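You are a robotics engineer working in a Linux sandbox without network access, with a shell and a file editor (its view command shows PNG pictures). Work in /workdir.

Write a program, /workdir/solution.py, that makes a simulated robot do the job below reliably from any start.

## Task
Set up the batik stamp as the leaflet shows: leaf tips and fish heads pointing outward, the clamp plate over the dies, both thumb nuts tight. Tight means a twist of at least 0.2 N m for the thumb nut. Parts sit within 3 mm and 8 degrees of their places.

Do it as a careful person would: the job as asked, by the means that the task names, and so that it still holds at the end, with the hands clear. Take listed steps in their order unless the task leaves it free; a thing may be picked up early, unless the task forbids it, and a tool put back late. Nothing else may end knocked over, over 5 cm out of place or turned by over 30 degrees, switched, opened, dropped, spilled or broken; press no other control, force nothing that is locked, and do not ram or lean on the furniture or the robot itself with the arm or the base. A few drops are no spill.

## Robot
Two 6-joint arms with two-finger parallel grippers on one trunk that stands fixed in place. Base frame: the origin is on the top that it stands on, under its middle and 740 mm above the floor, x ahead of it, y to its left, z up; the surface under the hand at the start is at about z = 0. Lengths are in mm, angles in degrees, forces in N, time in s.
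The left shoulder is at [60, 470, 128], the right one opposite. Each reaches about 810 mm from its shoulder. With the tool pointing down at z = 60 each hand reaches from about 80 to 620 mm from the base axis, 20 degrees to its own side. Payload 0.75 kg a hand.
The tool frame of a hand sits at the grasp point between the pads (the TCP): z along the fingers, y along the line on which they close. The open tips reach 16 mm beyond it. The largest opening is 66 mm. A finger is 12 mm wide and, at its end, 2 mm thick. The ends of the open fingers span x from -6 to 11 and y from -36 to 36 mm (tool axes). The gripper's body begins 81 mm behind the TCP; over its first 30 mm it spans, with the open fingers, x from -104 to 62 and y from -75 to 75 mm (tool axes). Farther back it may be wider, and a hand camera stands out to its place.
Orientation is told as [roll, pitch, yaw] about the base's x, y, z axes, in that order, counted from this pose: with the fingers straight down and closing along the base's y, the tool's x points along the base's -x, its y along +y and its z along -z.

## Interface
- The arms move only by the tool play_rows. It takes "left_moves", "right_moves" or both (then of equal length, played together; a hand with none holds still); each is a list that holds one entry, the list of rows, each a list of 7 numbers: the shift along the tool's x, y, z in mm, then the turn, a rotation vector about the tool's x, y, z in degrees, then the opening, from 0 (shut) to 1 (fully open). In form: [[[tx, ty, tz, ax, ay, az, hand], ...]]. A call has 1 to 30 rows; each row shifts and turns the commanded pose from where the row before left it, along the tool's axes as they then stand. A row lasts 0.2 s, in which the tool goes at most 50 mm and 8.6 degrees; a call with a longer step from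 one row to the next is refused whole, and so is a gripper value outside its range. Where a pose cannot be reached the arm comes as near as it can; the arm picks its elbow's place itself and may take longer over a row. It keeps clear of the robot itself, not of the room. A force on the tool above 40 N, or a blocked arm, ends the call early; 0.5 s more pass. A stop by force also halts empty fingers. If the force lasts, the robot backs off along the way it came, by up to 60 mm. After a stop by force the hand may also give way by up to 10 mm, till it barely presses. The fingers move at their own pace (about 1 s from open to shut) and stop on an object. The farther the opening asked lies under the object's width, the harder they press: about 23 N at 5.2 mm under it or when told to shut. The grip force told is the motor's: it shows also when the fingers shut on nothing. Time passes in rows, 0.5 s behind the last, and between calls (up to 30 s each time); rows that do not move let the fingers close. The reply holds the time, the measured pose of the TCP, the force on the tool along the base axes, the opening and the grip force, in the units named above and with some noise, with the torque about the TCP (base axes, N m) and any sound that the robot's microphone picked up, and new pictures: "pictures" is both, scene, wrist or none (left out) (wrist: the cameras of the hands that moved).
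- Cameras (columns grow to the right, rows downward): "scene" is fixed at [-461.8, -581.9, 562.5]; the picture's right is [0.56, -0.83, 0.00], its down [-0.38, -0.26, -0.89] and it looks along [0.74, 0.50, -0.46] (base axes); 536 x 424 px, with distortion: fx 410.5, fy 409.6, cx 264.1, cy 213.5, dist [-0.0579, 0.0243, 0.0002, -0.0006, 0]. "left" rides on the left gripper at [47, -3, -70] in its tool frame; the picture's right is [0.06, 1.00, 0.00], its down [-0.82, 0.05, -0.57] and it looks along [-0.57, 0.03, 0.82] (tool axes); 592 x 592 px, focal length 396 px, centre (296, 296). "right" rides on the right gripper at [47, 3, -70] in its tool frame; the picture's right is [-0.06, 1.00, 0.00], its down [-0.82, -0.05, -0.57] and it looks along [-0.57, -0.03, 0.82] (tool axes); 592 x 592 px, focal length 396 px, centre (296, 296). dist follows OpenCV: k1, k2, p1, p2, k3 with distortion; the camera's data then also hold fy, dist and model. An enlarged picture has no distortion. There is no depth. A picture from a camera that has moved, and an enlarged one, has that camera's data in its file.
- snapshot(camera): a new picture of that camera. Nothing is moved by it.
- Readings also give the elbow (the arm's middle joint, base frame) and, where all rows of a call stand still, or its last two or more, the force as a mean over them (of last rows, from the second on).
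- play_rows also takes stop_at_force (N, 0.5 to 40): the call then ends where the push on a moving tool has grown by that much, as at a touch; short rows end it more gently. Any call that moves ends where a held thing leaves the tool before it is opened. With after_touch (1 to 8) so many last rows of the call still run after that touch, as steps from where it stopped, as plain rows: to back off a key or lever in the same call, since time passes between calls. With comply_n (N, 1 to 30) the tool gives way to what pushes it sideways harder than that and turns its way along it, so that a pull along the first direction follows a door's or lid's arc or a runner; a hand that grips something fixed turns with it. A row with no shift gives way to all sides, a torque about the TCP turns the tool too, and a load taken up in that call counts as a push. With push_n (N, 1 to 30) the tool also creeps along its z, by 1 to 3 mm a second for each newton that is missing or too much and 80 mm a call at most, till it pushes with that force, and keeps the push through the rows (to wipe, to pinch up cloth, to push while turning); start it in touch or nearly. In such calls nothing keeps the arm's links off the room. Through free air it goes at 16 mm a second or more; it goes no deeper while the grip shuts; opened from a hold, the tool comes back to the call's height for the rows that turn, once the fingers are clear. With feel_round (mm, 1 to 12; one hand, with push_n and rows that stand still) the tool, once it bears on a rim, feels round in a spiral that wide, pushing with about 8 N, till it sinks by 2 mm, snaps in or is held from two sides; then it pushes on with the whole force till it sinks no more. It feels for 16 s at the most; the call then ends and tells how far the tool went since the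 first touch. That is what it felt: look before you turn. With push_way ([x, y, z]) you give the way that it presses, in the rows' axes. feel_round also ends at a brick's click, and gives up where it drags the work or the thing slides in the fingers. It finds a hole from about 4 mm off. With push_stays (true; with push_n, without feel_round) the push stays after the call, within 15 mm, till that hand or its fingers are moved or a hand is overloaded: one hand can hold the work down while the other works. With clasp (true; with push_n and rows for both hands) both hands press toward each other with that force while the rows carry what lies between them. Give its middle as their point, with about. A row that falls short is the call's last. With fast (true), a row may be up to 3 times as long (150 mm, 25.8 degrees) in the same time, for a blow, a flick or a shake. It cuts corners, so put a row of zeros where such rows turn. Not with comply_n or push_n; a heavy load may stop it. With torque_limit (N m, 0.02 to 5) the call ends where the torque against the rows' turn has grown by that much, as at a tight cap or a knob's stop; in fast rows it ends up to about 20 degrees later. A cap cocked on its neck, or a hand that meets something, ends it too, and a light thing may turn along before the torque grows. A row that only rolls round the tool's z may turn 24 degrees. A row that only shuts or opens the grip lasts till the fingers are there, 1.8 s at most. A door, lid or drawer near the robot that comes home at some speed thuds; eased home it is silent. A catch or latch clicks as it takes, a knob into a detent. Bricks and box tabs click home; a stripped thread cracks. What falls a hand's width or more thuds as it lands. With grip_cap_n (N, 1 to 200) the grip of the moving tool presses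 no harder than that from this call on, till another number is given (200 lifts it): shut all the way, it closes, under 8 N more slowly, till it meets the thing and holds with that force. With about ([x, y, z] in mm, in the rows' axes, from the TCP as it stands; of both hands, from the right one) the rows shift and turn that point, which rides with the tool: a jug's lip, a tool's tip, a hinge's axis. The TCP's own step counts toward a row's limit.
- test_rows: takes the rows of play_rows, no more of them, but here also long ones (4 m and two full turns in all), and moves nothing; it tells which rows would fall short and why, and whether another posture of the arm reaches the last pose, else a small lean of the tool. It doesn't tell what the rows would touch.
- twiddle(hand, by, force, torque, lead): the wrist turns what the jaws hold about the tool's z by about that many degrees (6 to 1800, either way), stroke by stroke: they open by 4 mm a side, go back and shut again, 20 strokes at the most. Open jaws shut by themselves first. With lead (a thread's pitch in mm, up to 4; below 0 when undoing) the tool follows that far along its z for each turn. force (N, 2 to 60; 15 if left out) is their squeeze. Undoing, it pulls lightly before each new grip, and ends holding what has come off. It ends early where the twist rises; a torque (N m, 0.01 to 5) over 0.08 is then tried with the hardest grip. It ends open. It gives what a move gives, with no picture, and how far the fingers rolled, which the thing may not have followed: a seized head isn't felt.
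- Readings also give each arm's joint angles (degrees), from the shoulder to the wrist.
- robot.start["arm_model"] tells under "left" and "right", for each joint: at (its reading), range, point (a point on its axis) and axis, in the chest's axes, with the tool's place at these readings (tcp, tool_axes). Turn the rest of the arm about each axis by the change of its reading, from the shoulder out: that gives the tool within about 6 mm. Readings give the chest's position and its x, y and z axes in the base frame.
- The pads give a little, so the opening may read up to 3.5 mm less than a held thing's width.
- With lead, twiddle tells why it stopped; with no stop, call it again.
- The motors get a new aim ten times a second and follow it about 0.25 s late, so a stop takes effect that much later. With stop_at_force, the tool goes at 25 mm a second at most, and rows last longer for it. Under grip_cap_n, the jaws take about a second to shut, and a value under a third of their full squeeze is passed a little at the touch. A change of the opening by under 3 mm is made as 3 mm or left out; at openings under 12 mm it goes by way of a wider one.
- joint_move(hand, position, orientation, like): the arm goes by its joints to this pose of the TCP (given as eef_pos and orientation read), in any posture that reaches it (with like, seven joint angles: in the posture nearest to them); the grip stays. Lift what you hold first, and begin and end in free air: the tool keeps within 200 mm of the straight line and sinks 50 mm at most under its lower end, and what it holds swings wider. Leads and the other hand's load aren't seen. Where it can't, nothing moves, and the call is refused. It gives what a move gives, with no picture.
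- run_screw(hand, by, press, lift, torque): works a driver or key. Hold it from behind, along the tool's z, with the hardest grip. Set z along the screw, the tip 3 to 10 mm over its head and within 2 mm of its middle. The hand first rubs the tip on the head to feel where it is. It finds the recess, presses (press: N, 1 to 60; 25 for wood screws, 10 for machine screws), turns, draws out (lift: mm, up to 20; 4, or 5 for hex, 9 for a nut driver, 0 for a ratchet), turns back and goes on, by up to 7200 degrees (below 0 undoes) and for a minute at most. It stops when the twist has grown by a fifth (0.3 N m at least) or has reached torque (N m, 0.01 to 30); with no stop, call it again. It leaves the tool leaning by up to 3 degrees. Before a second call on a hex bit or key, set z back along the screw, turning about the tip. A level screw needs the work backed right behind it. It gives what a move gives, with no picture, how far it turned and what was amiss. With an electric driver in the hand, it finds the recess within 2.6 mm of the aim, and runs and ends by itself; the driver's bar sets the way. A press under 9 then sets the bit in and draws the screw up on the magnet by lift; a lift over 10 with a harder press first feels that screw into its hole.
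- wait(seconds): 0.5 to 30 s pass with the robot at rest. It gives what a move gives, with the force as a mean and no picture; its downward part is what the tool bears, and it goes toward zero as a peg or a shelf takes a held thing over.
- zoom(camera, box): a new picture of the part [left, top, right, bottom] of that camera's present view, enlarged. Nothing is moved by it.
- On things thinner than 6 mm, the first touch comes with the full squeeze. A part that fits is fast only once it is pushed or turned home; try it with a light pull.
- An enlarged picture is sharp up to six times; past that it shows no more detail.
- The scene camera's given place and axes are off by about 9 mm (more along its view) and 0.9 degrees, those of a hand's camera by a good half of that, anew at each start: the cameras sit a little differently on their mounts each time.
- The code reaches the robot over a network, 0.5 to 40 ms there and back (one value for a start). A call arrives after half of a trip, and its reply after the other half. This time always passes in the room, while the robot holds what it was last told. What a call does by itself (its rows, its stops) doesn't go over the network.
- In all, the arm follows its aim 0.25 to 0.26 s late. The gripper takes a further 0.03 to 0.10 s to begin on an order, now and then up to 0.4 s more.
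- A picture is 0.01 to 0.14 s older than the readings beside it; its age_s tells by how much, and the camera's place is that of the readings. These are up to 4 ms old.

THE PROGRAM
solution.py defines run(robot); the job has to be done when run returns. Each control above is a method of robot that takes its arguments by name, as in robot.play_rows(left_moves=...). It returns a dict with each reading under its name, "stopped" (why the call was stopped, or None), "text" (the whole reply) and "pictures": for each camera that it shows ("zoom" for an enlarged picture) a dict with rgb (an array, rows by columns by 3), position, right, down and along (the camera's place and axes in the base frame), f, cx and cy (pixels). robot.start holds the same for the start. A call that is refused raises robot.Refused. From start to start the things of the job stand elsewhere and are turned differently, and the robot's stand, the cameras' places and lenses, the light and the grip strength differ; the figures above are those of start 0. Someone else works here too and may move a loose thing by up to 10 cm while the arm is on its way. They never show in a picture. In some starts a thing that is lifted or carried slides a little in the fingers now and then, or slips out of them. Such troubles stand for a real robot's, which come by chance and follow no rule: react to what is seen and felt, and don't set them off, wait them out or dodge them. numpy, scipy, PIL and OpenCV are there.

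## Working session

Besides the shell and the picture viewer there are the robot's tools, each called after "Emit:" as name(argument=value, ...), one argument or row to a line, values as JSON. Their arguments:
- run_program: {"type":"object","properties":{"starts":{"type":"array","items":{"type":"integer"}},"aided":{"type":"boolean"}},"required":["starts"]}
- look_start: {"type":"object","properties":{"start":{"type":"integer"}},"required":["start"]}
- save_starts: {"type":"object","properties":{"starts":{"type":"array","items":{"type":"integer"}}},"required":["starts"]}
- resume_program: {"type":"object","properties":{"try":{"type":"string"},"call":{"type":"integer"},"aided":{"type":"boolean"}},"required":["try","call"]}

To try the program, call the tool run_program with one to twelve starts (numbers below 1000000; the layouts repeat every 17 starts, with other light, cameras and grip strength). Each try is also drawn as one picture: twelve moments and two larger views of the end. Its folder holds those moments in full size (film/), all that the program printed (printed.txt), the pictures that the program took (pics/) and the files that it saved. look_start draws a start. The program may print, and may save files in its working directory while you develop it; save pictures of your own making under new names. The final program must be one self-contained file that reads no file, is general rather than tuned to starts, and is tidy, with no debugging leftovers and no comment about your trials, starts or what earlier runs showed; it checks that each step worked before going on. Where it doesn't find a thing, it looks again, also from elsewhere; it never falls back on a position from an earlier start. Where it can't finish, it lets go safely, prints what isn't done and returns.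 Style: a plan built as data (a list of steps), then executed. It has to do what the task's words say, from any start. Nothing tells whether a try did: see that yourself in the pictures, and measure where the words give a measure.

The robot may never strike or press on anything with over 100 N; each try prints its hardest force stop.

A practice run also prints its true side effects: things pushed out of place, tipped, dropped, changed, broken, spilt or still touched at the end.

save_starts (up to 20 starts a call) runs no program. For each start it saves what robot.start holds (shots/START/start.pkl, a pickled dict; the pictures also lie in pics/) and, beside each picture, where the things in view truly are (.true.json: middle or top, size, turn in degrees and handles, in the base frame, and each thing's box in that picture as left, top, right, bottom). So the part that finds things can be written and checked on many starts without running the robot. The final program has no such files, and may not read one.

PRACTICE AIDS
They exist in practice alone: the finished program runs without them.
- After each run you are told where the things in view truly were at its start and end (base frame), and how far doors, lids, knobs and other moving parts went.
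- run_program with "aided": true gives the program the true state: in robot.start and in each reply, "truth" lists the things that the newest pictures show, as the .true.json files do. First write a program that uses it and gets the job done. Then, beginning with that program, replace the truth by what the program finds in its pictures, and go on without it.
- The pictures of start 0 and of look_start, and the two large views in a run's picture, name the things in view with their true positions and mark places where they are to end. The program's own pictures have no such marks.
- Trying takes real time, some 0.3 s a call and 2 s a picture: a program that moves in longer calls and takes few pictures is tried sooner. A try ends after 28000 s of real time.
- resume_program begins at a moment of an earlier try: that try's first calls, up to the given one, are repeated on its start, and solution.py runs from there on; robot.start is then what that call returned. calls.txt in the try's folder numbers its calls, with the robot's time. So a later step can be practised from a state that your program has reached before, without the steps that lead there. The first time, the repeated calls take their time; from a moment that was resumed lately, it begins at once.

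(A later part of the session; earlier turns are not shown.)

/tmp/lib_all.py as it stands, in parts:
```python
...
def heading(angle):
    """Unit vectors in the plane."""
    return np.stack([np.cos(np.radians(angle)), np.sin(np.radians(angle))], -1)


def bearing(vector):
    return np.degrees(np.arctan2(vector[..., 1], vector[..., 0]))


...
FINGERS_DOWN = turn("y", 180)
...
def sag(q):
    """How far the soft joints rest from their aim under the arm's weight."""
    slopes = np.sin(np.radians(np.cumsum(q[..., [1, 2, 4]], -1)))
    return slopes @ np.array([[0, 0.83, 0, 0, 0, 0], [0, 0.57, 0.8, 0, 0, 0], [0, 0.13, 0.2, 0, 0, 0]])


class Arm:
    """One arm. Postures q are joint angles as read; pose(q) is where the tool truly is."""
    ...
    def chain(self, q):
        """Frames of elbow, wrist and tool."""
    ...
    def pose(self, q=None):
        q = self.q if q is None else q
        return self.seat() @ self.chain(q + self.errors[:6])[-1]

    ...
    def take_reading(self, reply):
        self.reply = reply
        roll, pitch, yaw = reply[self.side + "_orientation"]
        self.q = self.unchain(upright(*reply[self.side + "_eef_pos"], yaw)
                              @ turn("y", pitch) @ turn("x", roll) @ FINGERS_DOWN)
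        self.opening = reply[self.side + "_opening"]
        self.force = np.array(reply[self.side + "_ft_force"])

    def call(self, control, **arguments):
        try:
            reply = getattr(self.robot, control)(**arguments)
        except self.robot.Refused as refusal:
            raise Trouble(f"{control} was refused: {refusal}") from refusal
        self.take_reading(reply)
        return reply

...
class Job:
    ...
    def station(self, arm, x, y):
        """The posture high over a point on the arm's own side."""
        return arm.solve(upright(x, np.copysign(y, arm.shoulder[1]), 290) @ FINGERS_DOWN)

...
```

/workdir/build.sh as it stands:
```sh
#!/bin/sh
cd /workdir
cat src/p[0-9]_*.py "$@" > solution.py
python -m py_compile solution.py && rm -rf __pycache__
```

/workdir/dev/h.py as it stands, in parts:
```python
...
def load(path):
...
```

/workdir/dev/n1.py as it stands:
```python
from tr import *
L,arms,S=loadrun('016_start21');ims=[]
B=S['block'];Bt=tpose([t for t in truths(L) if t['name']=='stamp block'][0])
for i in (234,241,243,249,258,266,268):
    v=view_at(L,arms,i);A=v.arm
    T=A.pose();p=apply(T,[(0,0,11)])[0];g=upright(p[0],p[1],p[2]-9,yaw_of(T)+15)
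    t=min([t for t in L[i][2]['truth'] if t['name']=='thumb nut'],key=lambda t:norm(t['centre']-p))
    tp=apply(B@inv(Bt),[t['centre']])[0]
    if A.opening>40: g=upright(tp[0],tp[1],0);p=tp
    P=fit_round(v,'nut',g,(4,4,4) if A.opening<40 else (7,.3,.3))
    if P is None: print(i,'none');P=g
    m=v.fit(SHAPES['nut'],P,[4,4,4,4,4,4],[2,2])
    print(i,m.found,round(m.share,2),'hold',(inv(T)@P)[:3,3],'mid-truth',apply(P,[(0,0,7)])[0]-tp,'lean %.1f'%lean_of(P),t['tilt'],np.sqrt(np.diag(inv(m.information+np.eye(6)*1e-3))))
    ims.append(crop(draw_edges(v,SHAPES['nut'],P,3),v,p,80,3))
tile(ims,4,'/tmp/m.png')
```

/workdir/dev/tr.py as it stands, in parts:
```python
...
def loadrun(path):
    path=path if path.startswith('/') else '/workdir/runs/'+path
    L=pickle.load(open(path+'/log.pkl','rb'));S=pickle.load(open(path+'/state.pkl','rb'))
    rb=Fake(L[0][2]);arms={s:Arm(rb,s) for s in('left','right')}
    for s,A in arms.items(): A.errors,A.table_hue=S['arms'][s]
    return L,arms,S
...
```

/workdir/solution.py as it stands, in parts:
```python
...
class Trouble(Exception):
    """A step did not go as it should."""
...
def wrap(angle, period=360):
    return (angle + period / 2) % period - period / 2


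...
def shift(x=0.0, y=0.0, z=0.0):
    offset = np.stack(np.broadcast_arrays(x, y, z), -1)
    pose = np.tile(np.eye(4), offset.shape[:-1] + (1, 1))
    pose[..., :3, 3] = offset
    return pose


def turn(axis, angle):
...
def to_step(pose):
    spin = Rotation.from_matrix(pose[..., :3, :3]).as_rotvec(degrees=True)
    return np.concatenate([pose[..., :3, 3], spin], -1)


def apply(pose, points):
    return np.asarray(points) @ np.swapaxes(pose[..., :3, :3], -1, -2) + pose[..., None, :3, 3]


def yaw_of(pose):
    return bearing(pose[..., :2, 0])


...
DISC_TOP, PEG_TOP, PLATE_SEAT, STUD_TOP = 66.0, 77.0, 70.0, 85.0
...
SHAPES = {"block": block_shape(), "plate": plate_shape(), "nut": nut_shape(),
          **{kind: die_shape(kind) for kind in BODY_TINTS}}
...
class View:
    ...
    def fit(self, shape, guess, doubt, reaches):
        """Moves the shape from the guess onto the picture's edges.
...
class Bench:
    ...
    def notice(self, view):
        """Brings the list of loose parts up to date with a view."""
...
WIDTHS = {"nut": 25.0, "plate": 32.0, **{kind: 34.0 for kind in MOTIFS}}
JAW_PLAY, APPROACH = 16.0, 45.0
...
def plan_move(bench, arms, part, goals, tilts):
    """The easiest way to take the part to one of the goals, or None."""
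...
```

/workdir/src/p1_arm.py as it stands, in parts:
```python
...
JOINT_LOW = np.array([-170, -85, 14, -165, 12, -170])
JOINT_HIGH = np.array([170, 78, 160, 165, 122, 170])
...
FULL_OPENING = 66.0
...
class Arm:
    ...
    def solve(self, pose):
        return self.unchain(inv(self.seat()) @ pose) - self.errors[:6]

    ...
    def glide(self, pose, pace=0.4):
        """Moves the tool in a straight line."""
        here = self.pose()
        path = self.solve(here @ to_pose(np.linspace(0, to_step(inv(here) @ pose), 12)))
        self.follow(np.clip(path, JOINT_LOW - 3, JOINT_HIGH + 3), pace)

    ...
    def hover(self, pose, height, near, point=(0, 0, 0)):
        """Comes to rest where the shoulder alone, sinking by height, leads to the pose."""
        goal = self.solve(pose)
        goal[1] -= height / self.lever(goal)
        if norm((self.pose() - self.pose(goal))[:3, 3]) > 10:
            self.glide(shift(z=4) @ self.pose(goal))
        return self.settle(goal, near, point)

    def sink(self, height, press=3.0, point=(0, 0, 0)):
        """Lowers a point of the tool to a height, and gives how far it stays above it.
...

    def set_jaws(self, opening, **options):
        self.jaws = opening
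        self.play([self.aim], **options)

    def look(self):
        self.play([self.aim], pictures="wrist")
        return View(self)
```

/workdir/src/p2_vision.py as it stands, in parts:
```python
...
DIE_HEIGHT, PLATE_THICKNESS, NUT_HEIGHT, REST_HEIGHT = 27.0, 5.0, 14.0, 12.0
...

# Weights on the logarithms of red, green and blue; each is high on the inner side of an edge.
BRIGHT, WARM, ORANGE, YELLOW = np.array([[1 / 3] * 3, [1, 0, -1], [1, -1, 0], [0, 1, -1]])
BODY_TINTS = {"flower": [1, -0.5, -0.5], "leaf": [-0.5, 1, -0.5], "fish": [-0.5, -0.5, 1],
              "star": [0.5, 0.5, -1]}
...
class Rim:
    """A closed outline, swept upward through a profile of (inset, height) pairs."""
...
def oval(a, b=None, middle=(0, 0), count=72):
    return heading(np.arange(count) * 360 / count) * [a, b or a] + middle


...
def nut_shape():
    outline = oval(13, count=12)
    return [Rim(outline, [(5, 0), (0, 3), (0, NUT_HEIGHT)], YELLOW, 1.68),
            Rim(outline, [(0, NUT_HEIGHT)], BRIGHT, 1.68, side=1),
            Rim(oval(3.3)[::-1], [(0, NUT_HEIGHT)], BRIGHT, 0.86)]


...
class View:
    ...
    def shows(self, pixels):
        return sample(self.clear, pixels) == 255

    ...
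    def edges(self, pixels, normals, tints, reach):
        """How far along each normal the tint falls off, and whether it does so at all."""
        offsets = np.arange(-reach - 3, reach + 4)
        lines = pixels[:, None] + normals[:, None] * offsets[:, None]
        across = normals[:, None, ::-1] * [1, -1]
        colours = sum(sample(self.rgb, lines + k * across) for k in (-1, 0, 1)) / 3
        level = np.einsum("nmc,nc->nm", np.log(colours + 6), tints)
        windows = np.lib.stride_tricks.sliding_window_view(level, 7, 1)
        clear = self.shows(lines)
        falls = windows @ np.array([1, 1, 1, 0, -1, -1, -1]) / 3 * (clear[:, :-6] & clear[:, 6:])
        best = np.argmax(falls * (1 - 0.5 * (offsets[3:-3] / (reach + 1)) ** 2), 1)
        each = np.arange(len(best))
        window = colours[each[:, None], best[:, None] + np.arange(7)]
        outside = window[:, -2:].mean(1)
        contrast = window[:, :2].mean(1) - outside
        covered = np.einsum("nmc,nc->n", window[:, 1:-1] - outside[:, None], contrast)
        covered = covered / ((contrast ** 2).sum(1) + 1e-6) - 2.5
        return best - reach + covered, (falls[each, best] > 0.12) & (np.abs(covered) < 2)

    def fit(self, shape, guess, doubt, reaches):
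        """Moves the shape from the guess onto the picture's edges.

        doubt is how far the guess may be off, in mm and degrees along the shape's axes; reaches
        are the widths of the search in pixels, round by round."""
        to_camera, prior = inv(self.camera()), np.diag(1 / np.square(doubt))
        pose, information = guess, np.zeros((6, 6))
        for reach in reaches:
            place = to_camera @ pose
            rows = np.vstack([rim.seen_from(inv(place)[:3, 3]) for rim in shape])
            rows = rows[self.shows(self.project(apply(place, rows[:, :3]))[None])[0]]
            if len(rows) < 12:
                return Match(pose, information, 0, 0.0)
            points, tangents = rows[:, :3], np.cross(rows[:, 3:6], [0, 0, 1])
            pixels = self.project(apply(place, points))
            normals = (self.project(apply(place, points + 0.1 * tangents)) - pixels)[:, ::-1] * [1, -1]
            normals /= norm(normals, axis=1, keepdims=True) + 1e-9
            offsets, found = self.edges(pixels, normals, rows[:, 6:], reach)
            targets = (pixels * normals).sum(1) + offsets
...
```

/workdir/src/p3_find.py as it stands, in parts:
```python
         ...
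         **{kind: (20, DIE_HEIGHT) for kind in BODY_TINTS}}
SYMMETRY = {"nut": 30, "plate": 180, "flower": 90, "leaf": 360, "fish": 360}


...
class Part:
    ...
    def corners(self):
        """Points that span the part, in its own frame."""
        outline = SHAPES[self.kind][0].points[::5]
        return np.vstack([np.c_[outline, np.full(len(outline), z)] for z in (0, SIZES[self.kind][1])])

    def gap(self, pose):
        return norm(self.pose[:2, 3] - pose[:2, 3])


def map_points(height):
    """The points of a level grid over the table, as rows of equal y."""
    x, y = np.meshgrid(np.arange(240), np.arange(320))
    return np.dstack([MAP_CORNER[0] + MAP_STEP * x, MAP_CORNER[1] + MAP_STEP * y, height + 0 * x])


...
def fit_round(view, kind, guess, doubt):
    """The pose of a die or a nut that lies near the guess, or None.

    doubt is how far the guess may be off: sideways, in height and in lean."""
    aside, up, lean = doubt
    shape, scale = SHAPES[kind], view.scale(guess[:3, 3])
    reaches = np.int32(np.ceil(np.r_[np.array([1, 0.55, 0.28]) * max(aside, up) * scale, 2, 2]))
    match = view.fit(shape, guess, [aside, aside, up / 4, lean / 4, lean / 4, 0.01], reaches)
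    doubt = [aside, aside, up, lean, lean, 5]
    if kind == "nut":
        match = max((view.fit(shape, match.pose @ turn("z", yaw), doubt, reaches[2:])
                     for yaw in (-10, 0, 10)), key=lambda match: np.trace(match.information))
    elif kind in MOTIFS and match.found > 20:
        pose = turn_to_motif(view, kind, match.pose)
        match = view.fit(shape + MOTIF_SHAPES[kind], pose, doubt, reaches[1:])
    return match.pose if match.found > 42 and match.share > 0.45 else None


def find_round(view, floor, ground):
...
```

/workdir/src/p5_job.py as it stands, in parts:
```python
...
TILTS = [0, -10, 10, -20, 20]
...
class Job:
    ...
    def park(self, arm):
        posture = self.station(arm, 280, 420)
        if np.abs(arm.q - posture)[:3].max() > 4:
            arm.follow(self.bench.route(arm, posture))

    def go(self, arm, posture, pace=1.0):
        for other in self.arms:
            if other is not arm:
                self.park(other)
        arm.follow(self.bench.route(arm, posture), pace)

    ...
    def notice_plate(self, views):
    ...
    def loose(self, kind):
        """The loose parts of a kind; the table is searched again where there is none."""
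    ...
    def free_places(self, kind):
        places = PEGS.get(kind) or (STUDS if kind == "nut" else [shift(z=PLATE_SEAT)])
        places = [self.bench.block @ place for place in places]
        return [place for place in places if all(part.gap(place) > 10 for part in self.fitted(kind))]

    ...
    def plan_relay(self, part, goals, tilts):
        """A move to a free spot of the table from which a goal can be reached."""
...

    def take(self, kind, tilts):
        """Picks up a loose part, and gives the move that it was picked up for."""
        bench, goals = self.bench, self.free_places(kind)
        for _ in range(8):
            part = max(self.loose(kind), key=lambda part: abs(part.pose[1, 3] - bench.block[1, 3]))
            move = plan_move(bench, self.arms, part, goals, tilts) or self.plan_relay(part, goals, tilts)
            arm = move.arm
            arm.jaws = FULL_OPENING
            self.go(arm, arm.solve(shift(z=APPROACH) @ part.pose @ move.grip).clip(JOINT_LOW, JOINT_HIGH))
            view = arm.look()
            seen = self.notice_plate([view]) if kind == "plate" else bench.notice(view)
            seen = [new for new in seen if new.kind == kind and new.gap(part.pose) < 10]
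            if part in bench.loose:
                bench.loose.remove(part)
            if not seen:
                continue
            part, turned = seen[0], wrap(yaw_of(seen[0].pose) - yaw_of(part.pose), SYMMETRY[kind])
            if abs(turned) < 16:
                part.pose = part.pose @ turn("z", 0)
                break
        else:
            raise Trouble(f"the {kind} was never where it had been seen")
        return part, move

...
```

View /tmp/m.png

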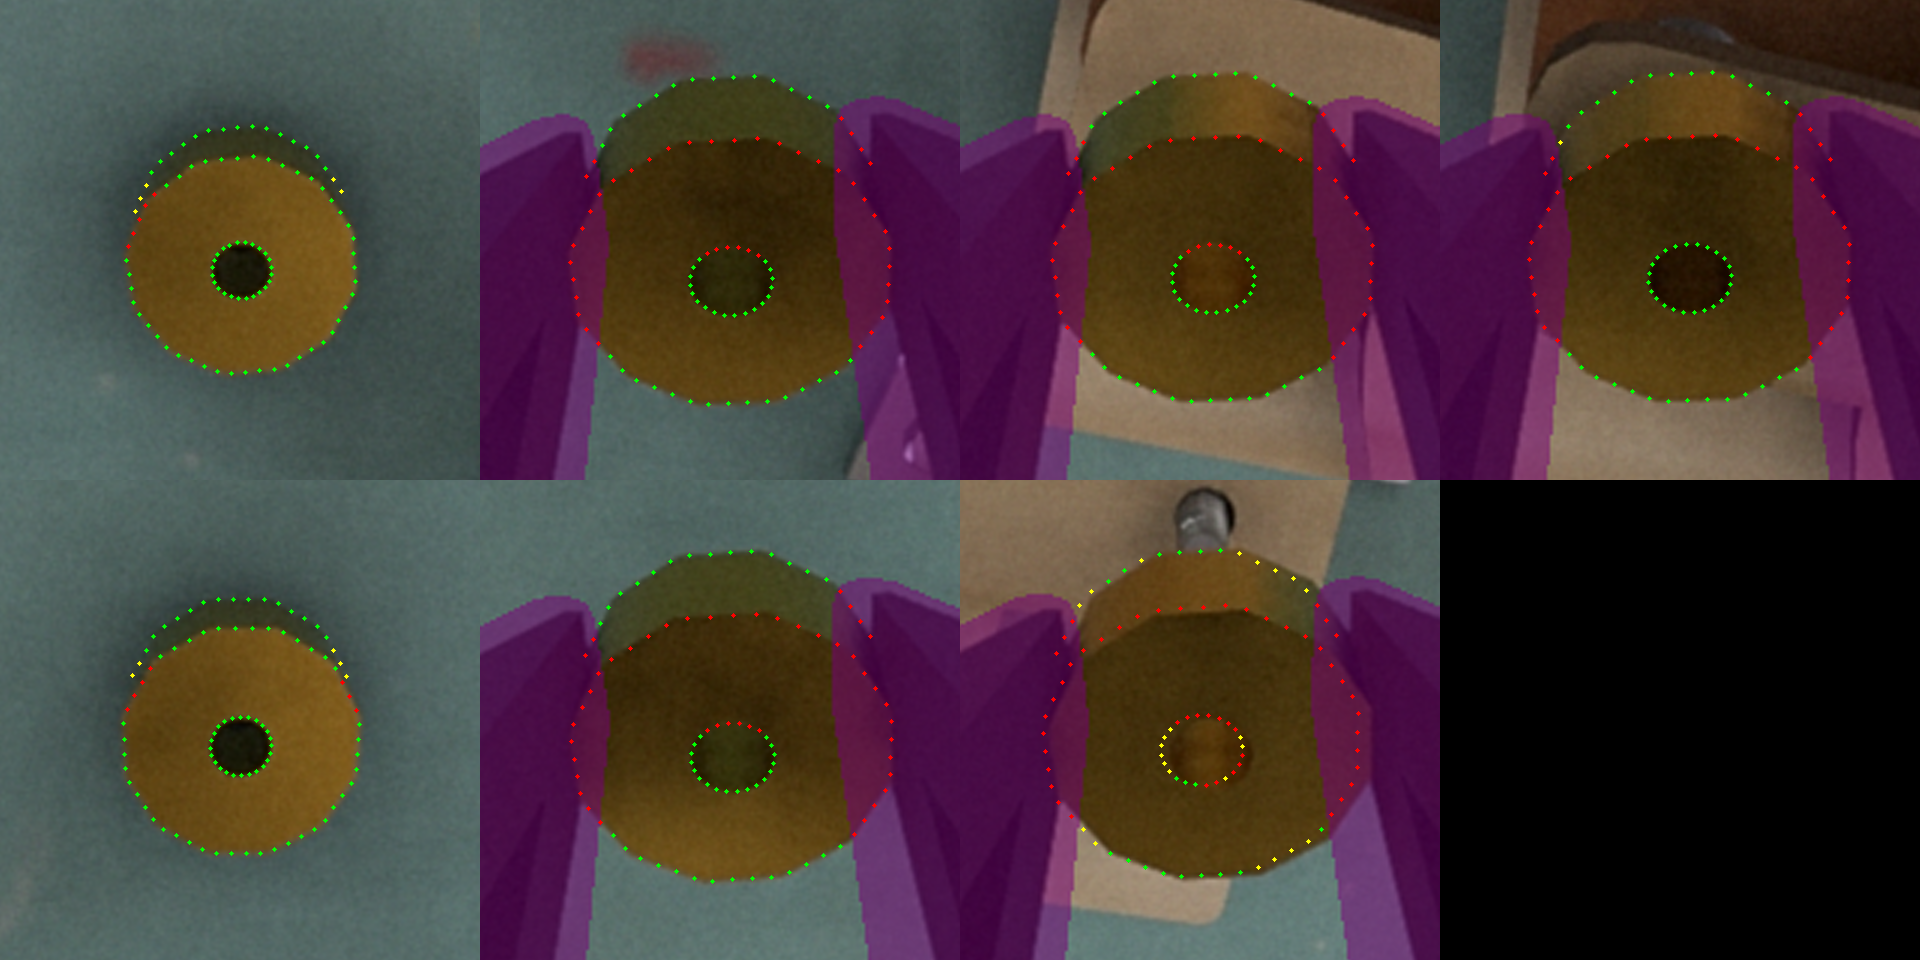

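```bash
cd /workdir; python - <<'E'
p='src/p2_vision.py';s=open(p).read()
s=s.replace("""# Weights on the logarithms of red, green and blue; each is high on the inner side of an edge.
BRIGHT, WARM, ORANGE, YELLOW = np.array([[1 / 3] * 3, [1, 0, -1], [1, -1, 0], [0, 1, -1]])""",
"""# Weights on the logarithms of red, green and blue; each is high on the inner side of an edge.
# Shiny metal may be lighter or darker: any change of colour counts there.
BRIGHT, WARM, ORANGE, YELLOW, SHINY = np.array([[1 / 3] * 3, [1, 0, -1], [1, -1, 0], [0, 1, -1], [0] * 3])""")
s=s.replace("""            Rim(outline, [(0, NUT_HEIGHT)], BRIGHT, 1.68, side=1),
            Rim(oval(3.3)[::-1], [(0, NUT_HEIGHT)], BRIGHT, 0.86)]""","""            Rim(outline, [(0, NUT_HEIGHT)], SHINY, 1.68, side=1),
            Rim(oval(3.3)[::-1], [(0, NUT_HEIGHT)], SHINY, 0.86)]""")
s=s.replace("""        level = np.einsum("nmc,nc->nm", np.log(colours + 6), tints)
        windows = np.lib.stride_tricks.sliding_window_view(level, 7, 1)
        clear = self.shows(lines)
        falls = windows @ np.array([1, 1, 1, 0, -1, -1, -1]) / 3 * (clear[:, :-6] & clear[:, 6:])
""","""        windows = np.lib.stride_tricks.sliding_window_view(np.log(colours + 6), 7, 1)
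        change, clear = windows @ np.array([1, 1, 1, 0, -1, -1, -1]) / 3, self.shows(lines)
        falls = np.where(tints.any(1)[:, None], np.einsum("nmc,nc->nm", change, tints),
                         0.6 * norm(change, axis=2)) * (clear[:, :-6] & clear[:, 6:])
""")
s=s.replace("""for rim in shape])
            rows = rows[self.shows""","""for rim in shape if reach < 8 or rim.tint.any()])
            rows = rows[self.shows""")
open(p,'w').write(s)
E
cd dev; python n1.py; cd ..
cat > src/t_exp.py <<'E'


import pickle
np.set_printoptions(precision=2, suppress=True, linewidth=200)
def note(*a): pass
def run(robot):
    S = pickle.load(open('/workdir/runs/016_start21/state.pkl', 'rb'))
    L = pickle.load(open('/workdir/runs/016_start21/log.pkl', 'rb'))
    class F: start = L[0][2]
    arm = Arm(F, 'right'); arm.robot = robot
    arm.errors, arm.table_hue = S['arms']['right']
    arm.take_reading(robot.start); arm.aim = arm.q - sag(arm.q); arm.jaws = 0
    print(arm.pose()[:3, 3], arm.force)
    r = arm.call('play_rows', right_moves=[[[0, 0, 0, 0, 0, 0, 0]] * 3], push_n=6, feel_round=4, pictures='wrist')
    print(r['clock'], r['text'].split('chest axes')[1][60:], arm.pose()[:3, 3], arm.force)
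    print([t for t in r['truth'] if t['name'] == 'fish die' and t['centre'][1] < -130])
    r = arm.call('play_rows', right_moves=[[[0, 0, 0, 0, 0, 0, 0]] * 3])
    print(arm.pose()[:3, 3], arm.force)
    r = arm.call('play_rows', right_moves=[[[0, 0, 0, 0, 0, 0, 0.63]]])
    print(arm.pose()[:3, 3], arm.force)
    print([t for t in r['truth'] if t['name'] == 'fish die' and t['centre'][1] < -130])
E
./build.sh src/t_exp.py; sed -n 204,208p runs/016_start21/calls.txt | cut -c1-150
```

```text
234 87 0.95 hold [-0.85 -0.98 64.06] mid-truth [0.62 0.35 0.35] lean 0.1 0 [0.15 0.13 0.27 0.58 0.42 0.82]
241 63 0.98 hold [-0.17  0.92 19.13] mid-truth [ 0.28 -0.05  0.01] lean 0.5 0 [0.13 0.12 0.18 0.48 0.28 0.83]
243 61 0.97 hold [ 0.34  1.08 18.75] mid-truth [-0.31 -0.19  0.66] lean 3.3 3 [0.14 0.13 0.18 0.51 0.3  0.86]
249 62 0.98 hold [ 0.48  0.88 18.58] mid-truth [0.2  0.36 0.69] lean 2.2 2 [0.14 0.13 0.18 0.5  0.29 0.84]
258 87 0.95 hold [ 3.77  5.34 62.07] mid-truth [ 0.32 -0.05  0.09] lean 0.1 0 [0.13 0.14 0.26 0.6  0.41 0.8 ]
266 63 1.0 hold [ 0.69  0.95 18.24] mid-truth [-0.05  0.03  0.24] lean 0.2 0 [0.13 0.12 0.18 0.48 0.29 0.86]
268 59 0.92 hold [ 0.71  0.89 18.56] mid-truth [ 0.28 -0.09 -0.04] lean 2.2 2 [0.13 0.12 0.18 0.5  0.3  0.85]
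204 403.1 s play_rows
205 404.0 s play_rows
206 405.4 s play_rows
207 407.3 s play_rows
208 408.3 s play_rows
```

Emit:
resume_program(
  try="016_start21",
  call=205,
  aided=true,
)

```text
start 21: the program ran to its end; ended at 416 s after 3 calls; force stops 0; side effects: none; picture: runs/017_start21/film.png
truly, at the start (base frame, mm): flower die middle [399.0, 55.0, 14.0], turned -43.0 degrees; leaf die middle [364.0, 169.0, 14.0], turned 39.0 degrees; fish die middle [452.0, -42.0, 14.0], turned -37.0 degrees; leaf die middle [114.0, -185.0, 14.0], turned 141.0 degrees; fish die middle [531.0, 237.0, 14.0], turned 149.0 degrees; fish die middle [96.0, 240.0, 14.0], turned -179.0 degrees; clamp plate middle [377.0, -396.0, 15.0], turned -80.0 degrees; thumb nut middle [50.0, -220.0, 7.0], turned -6.0 degrees; thumb nut middle [228.0, -278.0, 7.0], turned -55.0 degrees; stamp block middle [275.0, -100.0, 45.0], turned -90.0 degrees; star die middle [300.0, 236.0, 14.0], turned -80.0 degrees; star die middle [302.0, 94.0, 14.0], turned -50.0 degrees; leaflet middle [625.0, -115.0, 133.0], turned -95.0 degrees; plate rest middle [377.0, -396.0, 6.0], turned -80.0 degrees
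truly, at the end (base frame, mm): flower die middle [275.0, -100.0, 80.0], turned 0.0 degrees; leaf die middle [327.0, -100.0, 80.0], turned -90.0 degrees; fish die middle [302.0, -145.0, 80.0], turned -150.0 degrees; leaf die middle [249.0, -145.0, 80.0], turned 150.0 degrees; fish die middle [223.0, -100.0, 80.0], turned 90.0 degrees; leaf die middle [249.0, -55.0, 80.0], turned 30.0 degrees; fish die middle [301.0, -55.0, 80.0], turned -30.0 degrees; clamp plate middle [377.0, -396.0, 15.0], turned -80.0 degrees; thumb nut middle [50.0, -220.0, 7.0], turned -6.0 degrees; thumb nut middle [228.0, -278.0, 7.0], turned -55.0 degrees; stamp block middle [275.0, -100.0, 45.0], turned -90.0 degrees; star die middle [302.0, 94.0, 14.0], turned -50.0 degrees; plate rest middle [377.0, -396.0, 6.0], turned -80.0 degrees; leaflet middle [625.0, -115.0, 133.0], turned -95.0 degrees; star die middle [300.0, 236.0, 14.0], turned -80.0 degrees
[ 295.97 -142.71   96.85] [-5.5 -8.8 16.4]
414.1 d in row 3 (right hand): it sank and bears again, or is held from two sides; the commanded pose is now the measured one [ 294.9  -142.16   90.41] [-0.8 -0.9 -0.9]
[{'name': 'fish die', 'centre': [302.0, -144.0, 83.0], 'size': [40.0, 40.0, 27.0], 'yaw': -149.0, 'tilt': 4, 'foot_top_z': [68.0, 98.0]}]
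[ 294.9  -142.15   90.43] [-0.6 -1.9 -0.9]
[ 295.41 -141.86   90.41] [1.3 1.4 0.1]
[{'name': 'fish die', 'centre': [302.0, -145.0, 80.0], 'size': [40.0, 40.0, 27.0], 'yaw': -150.0, 'tilt': 0, 'foot_top_z': [66.0, 93.0]}]
```

```bash
cd /workdir; python - <<'E'
p='src/p1_arm.py';s=open(p).read()
s=s.replace('''    def set_jaws(self, opening, **options):''','''    def feel(self, width, push):
        """Feels round on a rim until the held part sinks in."""
        still = [[[0] * 6 + [self.jaws / FULL_OPENING]] * 3]
        self.call("play_rows", **{self.side + "_moves": still}, push_n=push, feel_round=width)
        self.aim = self.q - sag(self.q)

    def set_jaws(self, opening, **options):''')
open(p,'w').write(s)

p='src/p3_find.py';s=open(p).read()
s=s.replace('''SYMMETRY = {"nut": 30, "plate": 180, "flower": 90, "leaf": 360, "fish": 360}
''','''SYMMETRY = {"nut": 30, "plate": 180, "flower": 90, "leaf": 360, "fish": 360, "star": 72}
''')
s=s.replace('''def map_points(height):''','''def aligned(kind, pose, model):
    """Of the poses in which the part looks the same, the one nearest to the model."""
    spin = yaw_of(inv(model) @ pose)
    return pose @ turn("z", wrap(spin, SYMMETRY[kind]) - spin)


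def map_points(height):''')
s=s.replace('''    return match.pose if match.found > 42 and match.share > 0.45 else None

''','''    return aligned(kind, match.pose, guess) if match.found > 42 and match.share > 0.45 else None


def fit_part(view, kind, guess):
    """The pose of a part that is within a few mm and degrees of the guess, or None."""
    if kind != "plate":
        return fit_round(view, kind, guess, (4, 4, 4))
    match = view.fit(SHAPES[kind], guess, [4] * 6, [25, 12, 6, 3, 2])
    return match.pose if match.found > 60 and match.share > 0.4 else None

''')
open(p,'w').write(s)

p='src/p5_job.py';s=open(p).read()
a=s.index("    def take(self, kind, tilts):")
s=s[:a]+'''    def approach(self, kind, tilts):
        """Brings a hand over a loose part, and gives the part and the move planned for it."""
        bench, goals = self.bench, self.free_places(kind)
        for _ in range(8):
            part = max(self.loose(kind), key=lambda part: abs(part.pose[1, 3] - bench.block[1, 3]))
            move = plan_move(bench, self.arms, part, goals, tilts) or self.plan_relay(part, goals, tilts)
            arm = move.arm
            arm.jaws = FULL_OPENING
            self.go(arm, arm.solve(shift(z=APPROACH) @ part.pose @ move.grip).clip(JOINT_LOW, JOINT_HIGH))
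            view = arm.look()
            bench.loose.remove(part)
            for seen in self.notice_plate([view]) if kind == "plate" else bench.notice(view):
                if seen.kind == kind and seen.gap(part.pose) < 10:
                    seen.pose = aligned(kind, seen.pose, part.pose)
                    if abs(yaw_of(inv(part.pose) @ seen.pose)) < 16:
                        return seen, move
        raise Trouble(f"the {kind} was never where it had been seen")

    def grasp(self, arm, part, grip):
        pose = part.pose @ grip
        arm.jaws = WIDTHS[part.kind] + JAW_PLAY
        arm.hover(pose, 10, 1.2)
        if arm.sink(pose[2, 3], 1) > 4.5:
            raise Trouble(f"the fingers did not get down beside the {part.kind}")
        arm.set_jaws(0)
        self.bench.loose.remove(part)
        self.held, self.holder = Part(part.kind, inv(arm.pose()) @ part.pose), arm
        arm.glide(shift(z=35) @ pose)
        self.check_hold(arm)

    def check_hold(self, arm):
        """Measures how the held part sits in the fingers, and gives how far it has slid."""
        held, view = self.held, arm.look()
        if arm.opening < WIDTHS[held.kind] - 8:
            raise Trouble(f"the {held.kind} is not in the fingers")
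        guess = arm.pose() @ held.pose
        pose = fit_part(view, held.kind, guess)
        if pose is None:
            raise Trouble(f"the {held.kind} is not seen in the fingers")
        held.pose = inv(arm.pose()) @ pose
        arm.load = np.pad(apply(held.pose, held.corners()), [(0, 0), (0, 1)])
        note("hold", held.kind, arm.opening, to_step(inv(guess) @ pose), held.pose[:3, 3])
        return np.abs(to_step(inv(guess) @ pose)).max()

    def carry(self, arm, goal, height):
        posture = arm.solve(shift(z=height) @ goal @ inv(self.held.pose))
        self.go(arm, posture.clip(JOINT_LOW, JOINT_HIGH), 0.7)
        self.check_hold(arm)

    def line_up(self, arm, entry, gap, near):
        """Brings the held part to rest gap above the pose in which it enters its place."""
        for _ in range(4):
            hold = self.held.pose
            off = arm.hover(entry @ inv(hold), gap, near, hold[:3, 3])
            note("hover", off)
            if self.check_hold(arm) < 1.5:
                break

    def lower(self, arm, height):
        return arm.sink(height, 3, self.held.pose[:3, 3])

    def let_go(self, arm):
        arm.set_jaws(WIDTHS[self.held.kind] + 8)
        self.held, arm.load = None, np.zeros((0, 4))
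        arm.glide(shift(z=APPROACH) @ arm.pose())
        arm.jaws = FULL_OPENING

    def set_down(self, arm, spot):
        self.carry(arm, spot, 35)
        self.line_up(arm, spot, 10, 2)
        self.lower(arm, spot[2, 3])
        self.bench.loose.append(Part(self.held.kind, spot))
        self.let_go(arm)

    def fetch(self, kind, tilts):
        """Gets a part into a hand that can bring it to a free place, setting it down between if need be."""
        for _ in range(3):
            part, move = self.approach(kind, tilts)
            self.grasp(move.arm, part, move.grip)
            if move.goal[2, 3] > 30:
                return move.arm, move.goal
            self.set_down(move.arm, move.goal)
        raise Trouble(f"the {kind} could not be brought within reach")

    # ---- fitting parts

    def offset(self, arm, goal):
        """Shift and turn of the held part from its goal."""
        return to_step(inv(goal) @ arm.pose() @ self.held.pose)

    def confirm(self, arm, kind, goal):
        """Looks whether the part sits in its place."""
        pose = fit_part(arm.look(), kind, goal)
        off = np.full(6, np.inf) if pose is None else to_step(inv(goal) @ pose)
        note("confirm", kind, off)
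        if norm(off[:3]) > 2.5 or norm(off[3:]) > (1.5 if kind == "plate" else 4):
            raise Trouble(f"the {kind} does not sit in its place")
        self.bench.fitted.append(Part(kind, pose))

    def fit_die(self, kind):
        arm, goal = self.fetch(kind, TILTS)
        self.carry(arm, goal, 42)
        for _ in range(4):
            self.line_up(arm, shift(z=10) @ goal, 8, 1.0)
            if self.lower(arm, DISC_TOP) > 4.5:
                note("caught", self.offset(arm, goal), arm.force)
                arm.feel(4, 6)
                self.lower(arm, DISC_TOP)
            note("sunk", self.offset(arm, goal), arm.force)
            if self.offset(arm, goal)[2] < 5:
                break
        else:
            raise Trouble(f"the {kind} does not go onto its peg")
        self.let_go(arm)
        self.confirm(arm, kind, goal)

    def fit_plate(self):
        arm, goal = self.fetch("plate", TILTS)
        self.carry(arm, goal, 50)
        self.line_up(arm, shift(z=18) @ goal, 14, 0.7)
        self.lower(arm, PLATE_SEAT)
        note("sunk", self.offset(arm, goal), arm.force)
        arm.look()
        self.let_go(arm)
        self.confirm(arm, "plate", goal)

    def fit_nut(self):
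        arm, goal = self.fetch("nut", [0])
        self.carry(arm, goal, 40)
        self.line_up(arm, shift(z=10) @ goal, 8, 0.5)
        self.lower(arm, STUD_TOP - 2)
        note("sunk", self.offset(arm, goal), arm.force)
        self.check_hold(arm)
        for _ in range(3):
            reply = arm.call("twiddle", hand=arm.side, by=720, force=15, torque=0.3, lead=1.5)
            note("twiddle", reply["stopped"], reply["fingers rolled"], reply["strokes"], self.offset(arm, goal))
            arm.aim = arm.q - sag(arm.q)
            arm.jaws = arm.opening
            arm.look()
            if reply["stopped"]:
                break
        self.let_go(arm)
        self.confirm(arm, "nut", goal)

    def clear_hands(self):
        for arm in self.arms:
            self.park(arm)


PLAN = [("get the bearings", Job.get_bearings, ()),
        ("flower die", Job.fit_die, ("flower",)),
        *[("leaf die", Job.fit_die, ("leaf",))] * 3,
        *[("fish die", Job.fit_die, ("fish",))] * 3,
        ("clamp plate", Job.fit_plate, ()),
        *[("thumb nut", Job.fit_nut, ())] * 2,
        ("hands clear", Job.clear_hands, ())]


def run(robot):
    job = Job(robot)
    for name, step, arguments in PLAN:
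        note("STEP", name)
        step(job, *arguments)
'''
open(p,'w').write(s)
E
cat > src/tail_dev.py <<'E'


import pickle, time, traceback
np.set_printoptions(precision=2, suppress=True, linewidth=200)
LOG, NOTES, SNAPS, JOBS = [], [], {}, []
RESUME = None
def snapshot():
    j = JOBS[0]; b = j.bench
    return dict(block=b.block, rest=b.rest, ground=b.open_ground, loose=[(p.kind, p.pose) for p in b.loose],
                fitted=[(p.kind, p.pose) for p in b.fitted], step=len([n for n in NOTES if ' STEP ' in n]) + FIRST[0],
                arms={a.side: (a.errors, getattr(a, 'table_hue', None)) for a in j.arms},
                aims={a.side: (a.aim, a.jaws) for a in j.arms})
FIRST = [0]
def note(*a):
    if a[0] == 'STEP': SNAPS[len(LOG) - 1] = snapshot()
    line = '%d ' % (len(LOG) - 1) + ' '.join(('%.2f' % x) if isinstance(x, (float, np.floating)) else str(x) for x in a)
    NOTES.append(line)
class Spy:
    def __init__(s, robot, start):
        s.robot, s.start, s.Refused = robot, start, robot.Refused
    def __getattr__(s, name):
        def f(**kw):
            try:
                r = getattr(s.robot, name)(**kw)
            except s.Refused as e:
                LOG.append((name, kw, 'refused ' + str(e))); raise
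            LOG.append((name, kw, r))
            if r.get('stopped'): note('STOP', name, r['stopped'])
            if r.get('sound'): note('SOUND', r['sound'])
            return r
        return f
_init = Job.__init__
def _keep(s, robot):
    _init(s, robot); JOBS.append(s)
    if RESUME:
        S = pickle.load(open('/workdir/runs/%s/snaps.pkl' % RESUME[0], 'rb'))[RESUME[1]]
        b = s.bench
        b.block, b.rest, b.open_ground = S['block'], S['rest'], S['ground']
        b.loose, b.fitted = [Part(*p) for p in S['loose']], [Part(*p) for p in S['fitted']]
        for a in s.arms:
            (a.errors, a.table_hue), (a.aim, a.jaws) = S['arms'][a.side], S['aims'][a.side]
            a.take_reading(robot.robot.start)
        FIRST[0] = S['step']; del PLAN[:S['step']]
Job.__init__ = _keep
_run = run
def run(robot):
    if RESUME:
        LOG.extend(pickle.load(open('/workdir/runs/%s/log.pkl' % RESUME[0], 'rb'))[:RESUME[1] + 1])
        for i, (n, k, r) in enumerate(LOG[1:], 1):
            if not isinstance(r, str): LOG[i] = (n, k, {**r, 'pictures': {}})
    else:
        LOG.append(('start', {}, robot.start))
    try:
        _run(Spy(robot, LOG[0][2]))
    except Exception:
        note(traceback.format_exc()); print(traceback.format_exc()[-300:])
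    finally:
        pickle.dump(LOG, open('log.pkl', 'wb'))
        pickle.dump(snapshot(), open('state.pkl', 'wb')); pickle.dump(SNAPS, open('snaps.pkl', 'wb'))
        open('notes.txt', 'w').write('\n'.join(NOTES) + '\n')
        print('calls', len(LOG), 'cpu', round(time.process_time()))
E
cat > dev.sh <<'E'
#!/bin/sh
# usage: dev.sh [RUN CALL]
cd /workdir; ./build.sh src/tail_dev.py
[ -n "$1" ] && sed -i "s/^RESUME = None/RESUME = ('$1', $2)/" solution.py
exit 0
E
chmod +x dev.sh; ./dev.sh; du -sh runs; df -h /workdir | tail -1
```

```text
1.1G	runs
/dev/vda        252G  2.6G   79G   4% /
```

Emit:
run_program(
  starts=[22],
  aided=true,
)

```text
start 22: the program ran to its end; ended at 175 s after 85 calls; force stops 0; side effects: none; picture: runs/018_start22/film.png
truly, at the start (base frame, mm): flower die middle [344.0, 89.0, 14.0], turned -100.0 degrees; leaf die middle [206.0, 399.0, 14.0], turned -86.0 degrees; fish die middle [328.0, 313.0, 14.0], turned 83.0 degrees; leaf die middle [55.0, 158.0, 14.0], turned -98.0 degrees; fish die middle [104.0, 240.0, 14.0], turned -79.0 degrees; leaf die middle [440.0, 335.0, 14.0], turned -99.0 degrees; fish die middle [346.0, 168.0, 14.0], turned 103.0 degrees; clamp plate middle [284.0, -276.0, 15.0], turned -89.0 degrees; thumb nut middle [36.0, -92.0, 7.0], turned 93.0 degrees; thumb nut middle [320.0, -22.0, 7.0], turned 89.0 degrees; star die middle [200.0, 336.0, 14.0], turned -80.0 degrees; plate rest middle [284.0, -276.0, 6.0], turned -89.0 degrees; star die middle [202.0, 194.0, 14.0], turned -50.0 degrees
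truly, at the end (base frame, mm): flower die middle [175.0, 1.0, 80.0], turned -90.0 degrees; leaf die middle [206.0, 399.0, 14.0], turned -86.0 degrees; fish die middle [328.0, 313.0, 14.0], turned 83.0 degrees; leaf die middle [55.0, 158.0, 14.0], turned -98.0 degrees; fish die middle [104.0, 240.0, 14.0], turned -79.0 degrees; leaf die middle [440.0, 335.0, 14.0], turned -99.0 degrees; fish die middle [346.0, 168.0, 14.0], turned 103.0 degrees; clamp plate middle [284.0, -276.0, 15.0], turned -89.0 degrees; thumb nut middle [36.0, -92.0, 7.0], turned 93.0 degrees; thumb nut middle [320.0, -22.0, 7.0], turned 89.0 degrees; star die middle [200.0, 336.0, 14.0], turned -80.0 degrees; star die middle [202.0, 194.0, 14.0], turned -50.0 degrees; plate rest middle [284.0, -276.0, 6.0], turned -89.0 degrees; stamp block middle [175.0, 0.0, 45.0], turned -90.0 degrees
(marks, along, joint) for joint in aims.T], -1))
    ~~~~~~~~~^^^^^^^^^^^^^^^^^^^^^^^^^^^^^^^^^^^^^^^^^^^^^^^^^^^^^^^^^^^^^^^^^^^^
  File "solution.py", line 188, in play
    raise Trouble(f"the {self.side} arm stopped short: {reply['stopped']}")
<run_path>.Trouble: the left arm stopped short: None

calls 86 cpu 14
```

```bash
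cd /workdir/dev; python tr.py 018_start22 80 | cut -c1-200; tail -22 ../runs/018_start22/notes.txt | grep -v "^ " | cut -c1-200; python - <<'E'
from tr import *
L,arms,S=loadrun('018_start22')
t=L[-1][2]['text'];print(t[t.index('chest axes')+60:])
print(arms['left'].errors[:6])
E
```

```text
80 play_ l 1 t163 [172.3   1.   87.4] [-75.5  39.7  64.7  -3.1  77.1  88.4] o 42.5 F [-1.7  6.5  0.4]   
81 play_ l 6 t165 [172.4   1.7 125.4] [-75.4  38.7  59.   -3.2  84.8  88.3] o 42.5 F [ 0.2 -1.5 -4.1]   
82 play_ l 1 t166 [172.5   0.8 127.2] [-75.4  38.5  58.9  -3.2  84.7  88.4] o 65.5 F [ 1.9 -6.6 -1.8] P  
83 play_ l 30 t172 [208.3 401.6  70.2] [-24.1 -18.8 138.2  -2.2  60.7 -60.9] o 65.5 F [ 4.1 -2.8  0.1]   
84 play_ l 1 t173 [208.2 401.7  70.1] [-24.2 -18.7 138.2  -2.1  60.7 -61.1] o 65.5 F [ 3.7 -2.9  0.8] P  
85 play_ l 5 t174 [208.1 402.3  70.3] [-24.  -19.  138.3  -2.1  60.7 -61.1] o 49.5 F [ 4.3 -3.4  0.7]   
<run_path>.Trouble: the left arm stopped short: None

0]]
[-0.77  0.24 -0.05  2.62 -0.16  0.47]
```

```bash
cd /workdir/dev; python - <<'E'
from tr import *
L,arms,S=loadrun('018_start22')
t=L[-1][2]['text'];print(t[:300]);print('...',t[-200:]);print(np.array(L[-1][1]['left_moves'][0]))
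m=L[0][2]['arm_model']['left'];print(m['range'],m['at'])
print(L[-1][2]['left_joint angles'],L[-1][2]['left_elbow'])
E
```

```text
clock: 174.5
left_eef_pos: [205.3, 398.3, 70.7]
left_orientation: [-0.8, 1.6, 38.0]
left_ft_force: [4.3, -3.4, 0.7]
left_ft_torque: [0.05, 0.04, 0.04]
left_opening: 49.5
left_gripper_force: 0.0
left_joint angles: [24.0, -30.2, 0.0, 149.5, 2.1, 60.8, 61.0]
left_elbow: [-30.9, 510.0, 417.1]
left hand 
... 2]
right_elbow: [-7.9, -484.8, 425.8]
left joints allow a turn about the tool's z of: [230.0, -110.0]
chest position: [-0.1, 0.0, 128.1]
chest axes: [[1.0, 0.0, 0.0], [0.0, 1.0, 0.0], [0.0, 0.0, 1.0]]
[[-0.64 -0.53  5.08  0.4  -0.25  0.3   0.76]
 [-1.22 -0.91 10.18  0.79 -0.5   0.59  0.76]
 [-1.13 -0.68 10.21  0.79 -0.5   0.59  0.76]
 [-0.62 -0.27  6.14  0.47 -0.3   0.36  0.76]
 [-0.19 -0.06  2.04  0.16 -0.1   0.12  0.76]]
[[-175.0, 175.0], [-104.0, 70.0], [0.0, 0.0], [2.0, 178.0], [-175.0, 175.0], [-105.0, 126.0], [-175.0, 175.0]] [6.67, -10.49, 0.0, 80.98, -0.07, 110.59, 6.64]
[24.0, -30.2, 0.0, 149.5, 2.1, 60.8, 61.0] [-30.9, 510.0, 417.1]
```

```bash
cd /workdir/dev; python - <<'E'
from tr import *
L,arms,S=loadrun('018_start22')
t=L[-1][2]['text'];print(t[290:620])
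A=arms['left']
for i in (82,83,84,85):
    A.take_reading(L[i][2]);print(A.q,L[i][2]['left_joint angles'])
import glob
for p in sorted(glob.glob('/workdir/runs/*/log.pkl')):
    try: LL=pickle.load(open(p,'rb'))
    except Exception as e: continue
    for i,e in enumerate(LL):
        r=e[2]
        if isinstance(r,dict) and 'text' in r:
            for line in r['text'].split('\n'):
                if 'reach' in line: print(p[14:26],i,line[:200],r['left_joint angles'] if 'left' in line else r['right_joint angles'])
E
```

```text
left hand out of reach, approached as far as the arm can: row 1 (row 1: the arm would meet the robot's body; short by 5.0 mm and 1.0 degrees)
right_eef_pos: [279.0, -425.9, 291.3]
right_orientation: [-1.4, -0.2, -0.9]
right_ft_force: [0.2, 0.5, 0.2]
right_ft_torque: [0.02, -0.01, -0.08]
right_opening: 65.9
right_gripper_force: 0
[-75.44  38.54  58.87  -3.19  84.69  88.37] [75.5, 27.3, 0.0, 70.1, 3.1, 84.7, -88.4]
[-24.13 -18.79 138.21  -2.15  60.69 -60.89] [24.2, -30.1, 0.0, 149.4, 2.1, 60.8, 60.9]
[-24.17 -18.74 138.2   -2.1   60.73 -61.05] [24.2, -30.1, 0.0, 149.5, 2.1, 60.8, 61.0]
[-24.05 -18.95 138.31  -2.05  60.7  -61.05] [24.0, -30.2, 0.0, 149.5, 2.1, 60.8, 61.0]Traceback (most recent call last):
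  File "<stdin>", line 12, in <module>
KeyError: 2
```

```bash
cd /workdir; cat > src/t_exp.py <<'E'


import pickle, re
def note(*a): pass
def run(robot):
    job = Job(robot); job.clear_hands()
    out = []
    for arm in job.arms[:1]:
        job.go(arm, np.r_[job.station(arm, 300, 330)[:5], 0])
        here = arm.chain(arm.aim)[-1]
        def sweep(tag, poses):
            poses = np.concatenate([[here], [shift(z=200 - poses[0, 2, 3]) @ poses[0]], poses])
            rows = [[*map(float, s), 0.76] for s in to_step(inv(poses[:-1]) @ poses[1:])]
            try: text = robot.test_rows(**{arm.side + '_moves': [rows]})['text']
            except robot.Refused as e: text = 'refused ' + str(e)
            out.append((tag, arm.side, poses[1:], text))
        for b, z, roll in product((-30, -75, 10), (20, 70, 130), range(-150, 151, 30)):
            r = np.linspace(270, 108, 28)
            sweep(('own', b, z, roll), shift(*arm.shoulder[:2]) @ turn('z', b) @ shift(r, 0, z) @ FINGERS_DOWN @ turn('z', roll))
        for b, z, roll in product((90, 60, 30, 0, -20), (20, 100), range(-150, 151, 30)):
            p = np.linspace(222, 60, 28)[:, None] * heading(b)
            sweep(('mast', b, z, roll), shift(p[:, 0], p[:, 1], z) @ turn('z', bearing(p - arm.shoulder[:2])) @ FINGERS_DOWN @ turn('z', roll))
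    pickle.dump((robot.start, out), open('sweeps.pkl', 'wb'))
    print(out[3][3][:700])
E
./build.sh src/t_exp.py
```

```text
(no output)
```

Emit:
run_program(
  starts=[22],
  aided=true,
)

```text
start 22: the program ran to its end; ended at 10 s after 212 calls; force stops 0; side effects: none; picture: runs/019_start22/film.png
truly, at the start (base frame, mm): flower die middle [344.0, 89.0, 14.0], turned -100.0 degrees; leaf die middle [206.0, 399.0, 14.0], turned -86.0 degrees; fish die middle [328.0, 313.0, 14.0], turned 83.0 degrees; leaf die middle [55.0, 158.0, 14.0], turned -98.0 degrees; fish die middle [104.0, 240.0, 14.0], turned -79.0 degrees; leaf die middle [440.0, 335.0, 14.0], turned -99.0 degrees; fish die middle [346.0, 168.0, 14.0], turned 103.0 degrees; clamp plate middle [284.0, -276.0, 15.0], turned -89.0 degrees; thumb nut middle [36.0, -92.0, 7.0], turned 93.0 degrees; thumb nut middle [320.0, -22.0, 7.0], turned 89.0 degrees; star die middle [200.0, 336.0, 14.0], turned -80.0 degrees; plate rest middle [284.0, -276.0, 6.0], turned -89.0 degrees; star die middle [202.0, 194.0, 14.0], turned -50.0 degrees
truly, at the end (base frame, mm): flower die middle [344.0, 89.0, 14.0], turned -100.0 degrees; leaf die middle [206.0, 399.0, 14.0], turned -86.0 degrees; fish die middle [328.0, 313.0, 14.0], turned 83.0 degrees; leaf die middle [55.0, 158.0, 14.0], turned -98.0 degrees; fish die middle [104.0, 240.0, 14.0], turned -79.0 degrees; leaf die middle [440.0, 335.0, 14.0], turned -99.0 degrees; fish die middle [346.0, 168.0, 14.0], turned 103.0 degrees; clamp plate middle [284.0, -276.0, 15.0], turned -89.0 degrees; thumb nut middle [36.0, -92.0, 7.0], turned 93.0 degrees; thumb nut middle [320.0, -22.0, 7.0], turned 89.0 degrees; star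 die middle [200.0, 336.0, 14.0], turned -80.0 degrees; plate rest middle [284.0, -276.0, 6.0], turned -89.0 degrees; star die middle [202.0, 194.0, 14.0], turned -50.0 degrees; stamp block middle [175.0, 0.0, 45.0], turned -90.0 degrees; leaflet middle [511.0, 14.0, 133.0], turned -93.0 degrees
left hand would fall short: row 17, 18, 19, 20, 21, 22, 23, 24, 25, 26, 27, 28, 29 (row 17: the arm would meet the robot's body; short by 4.0 mm and 0.0 degrees; no clear posture reaches the last pose from here)
```

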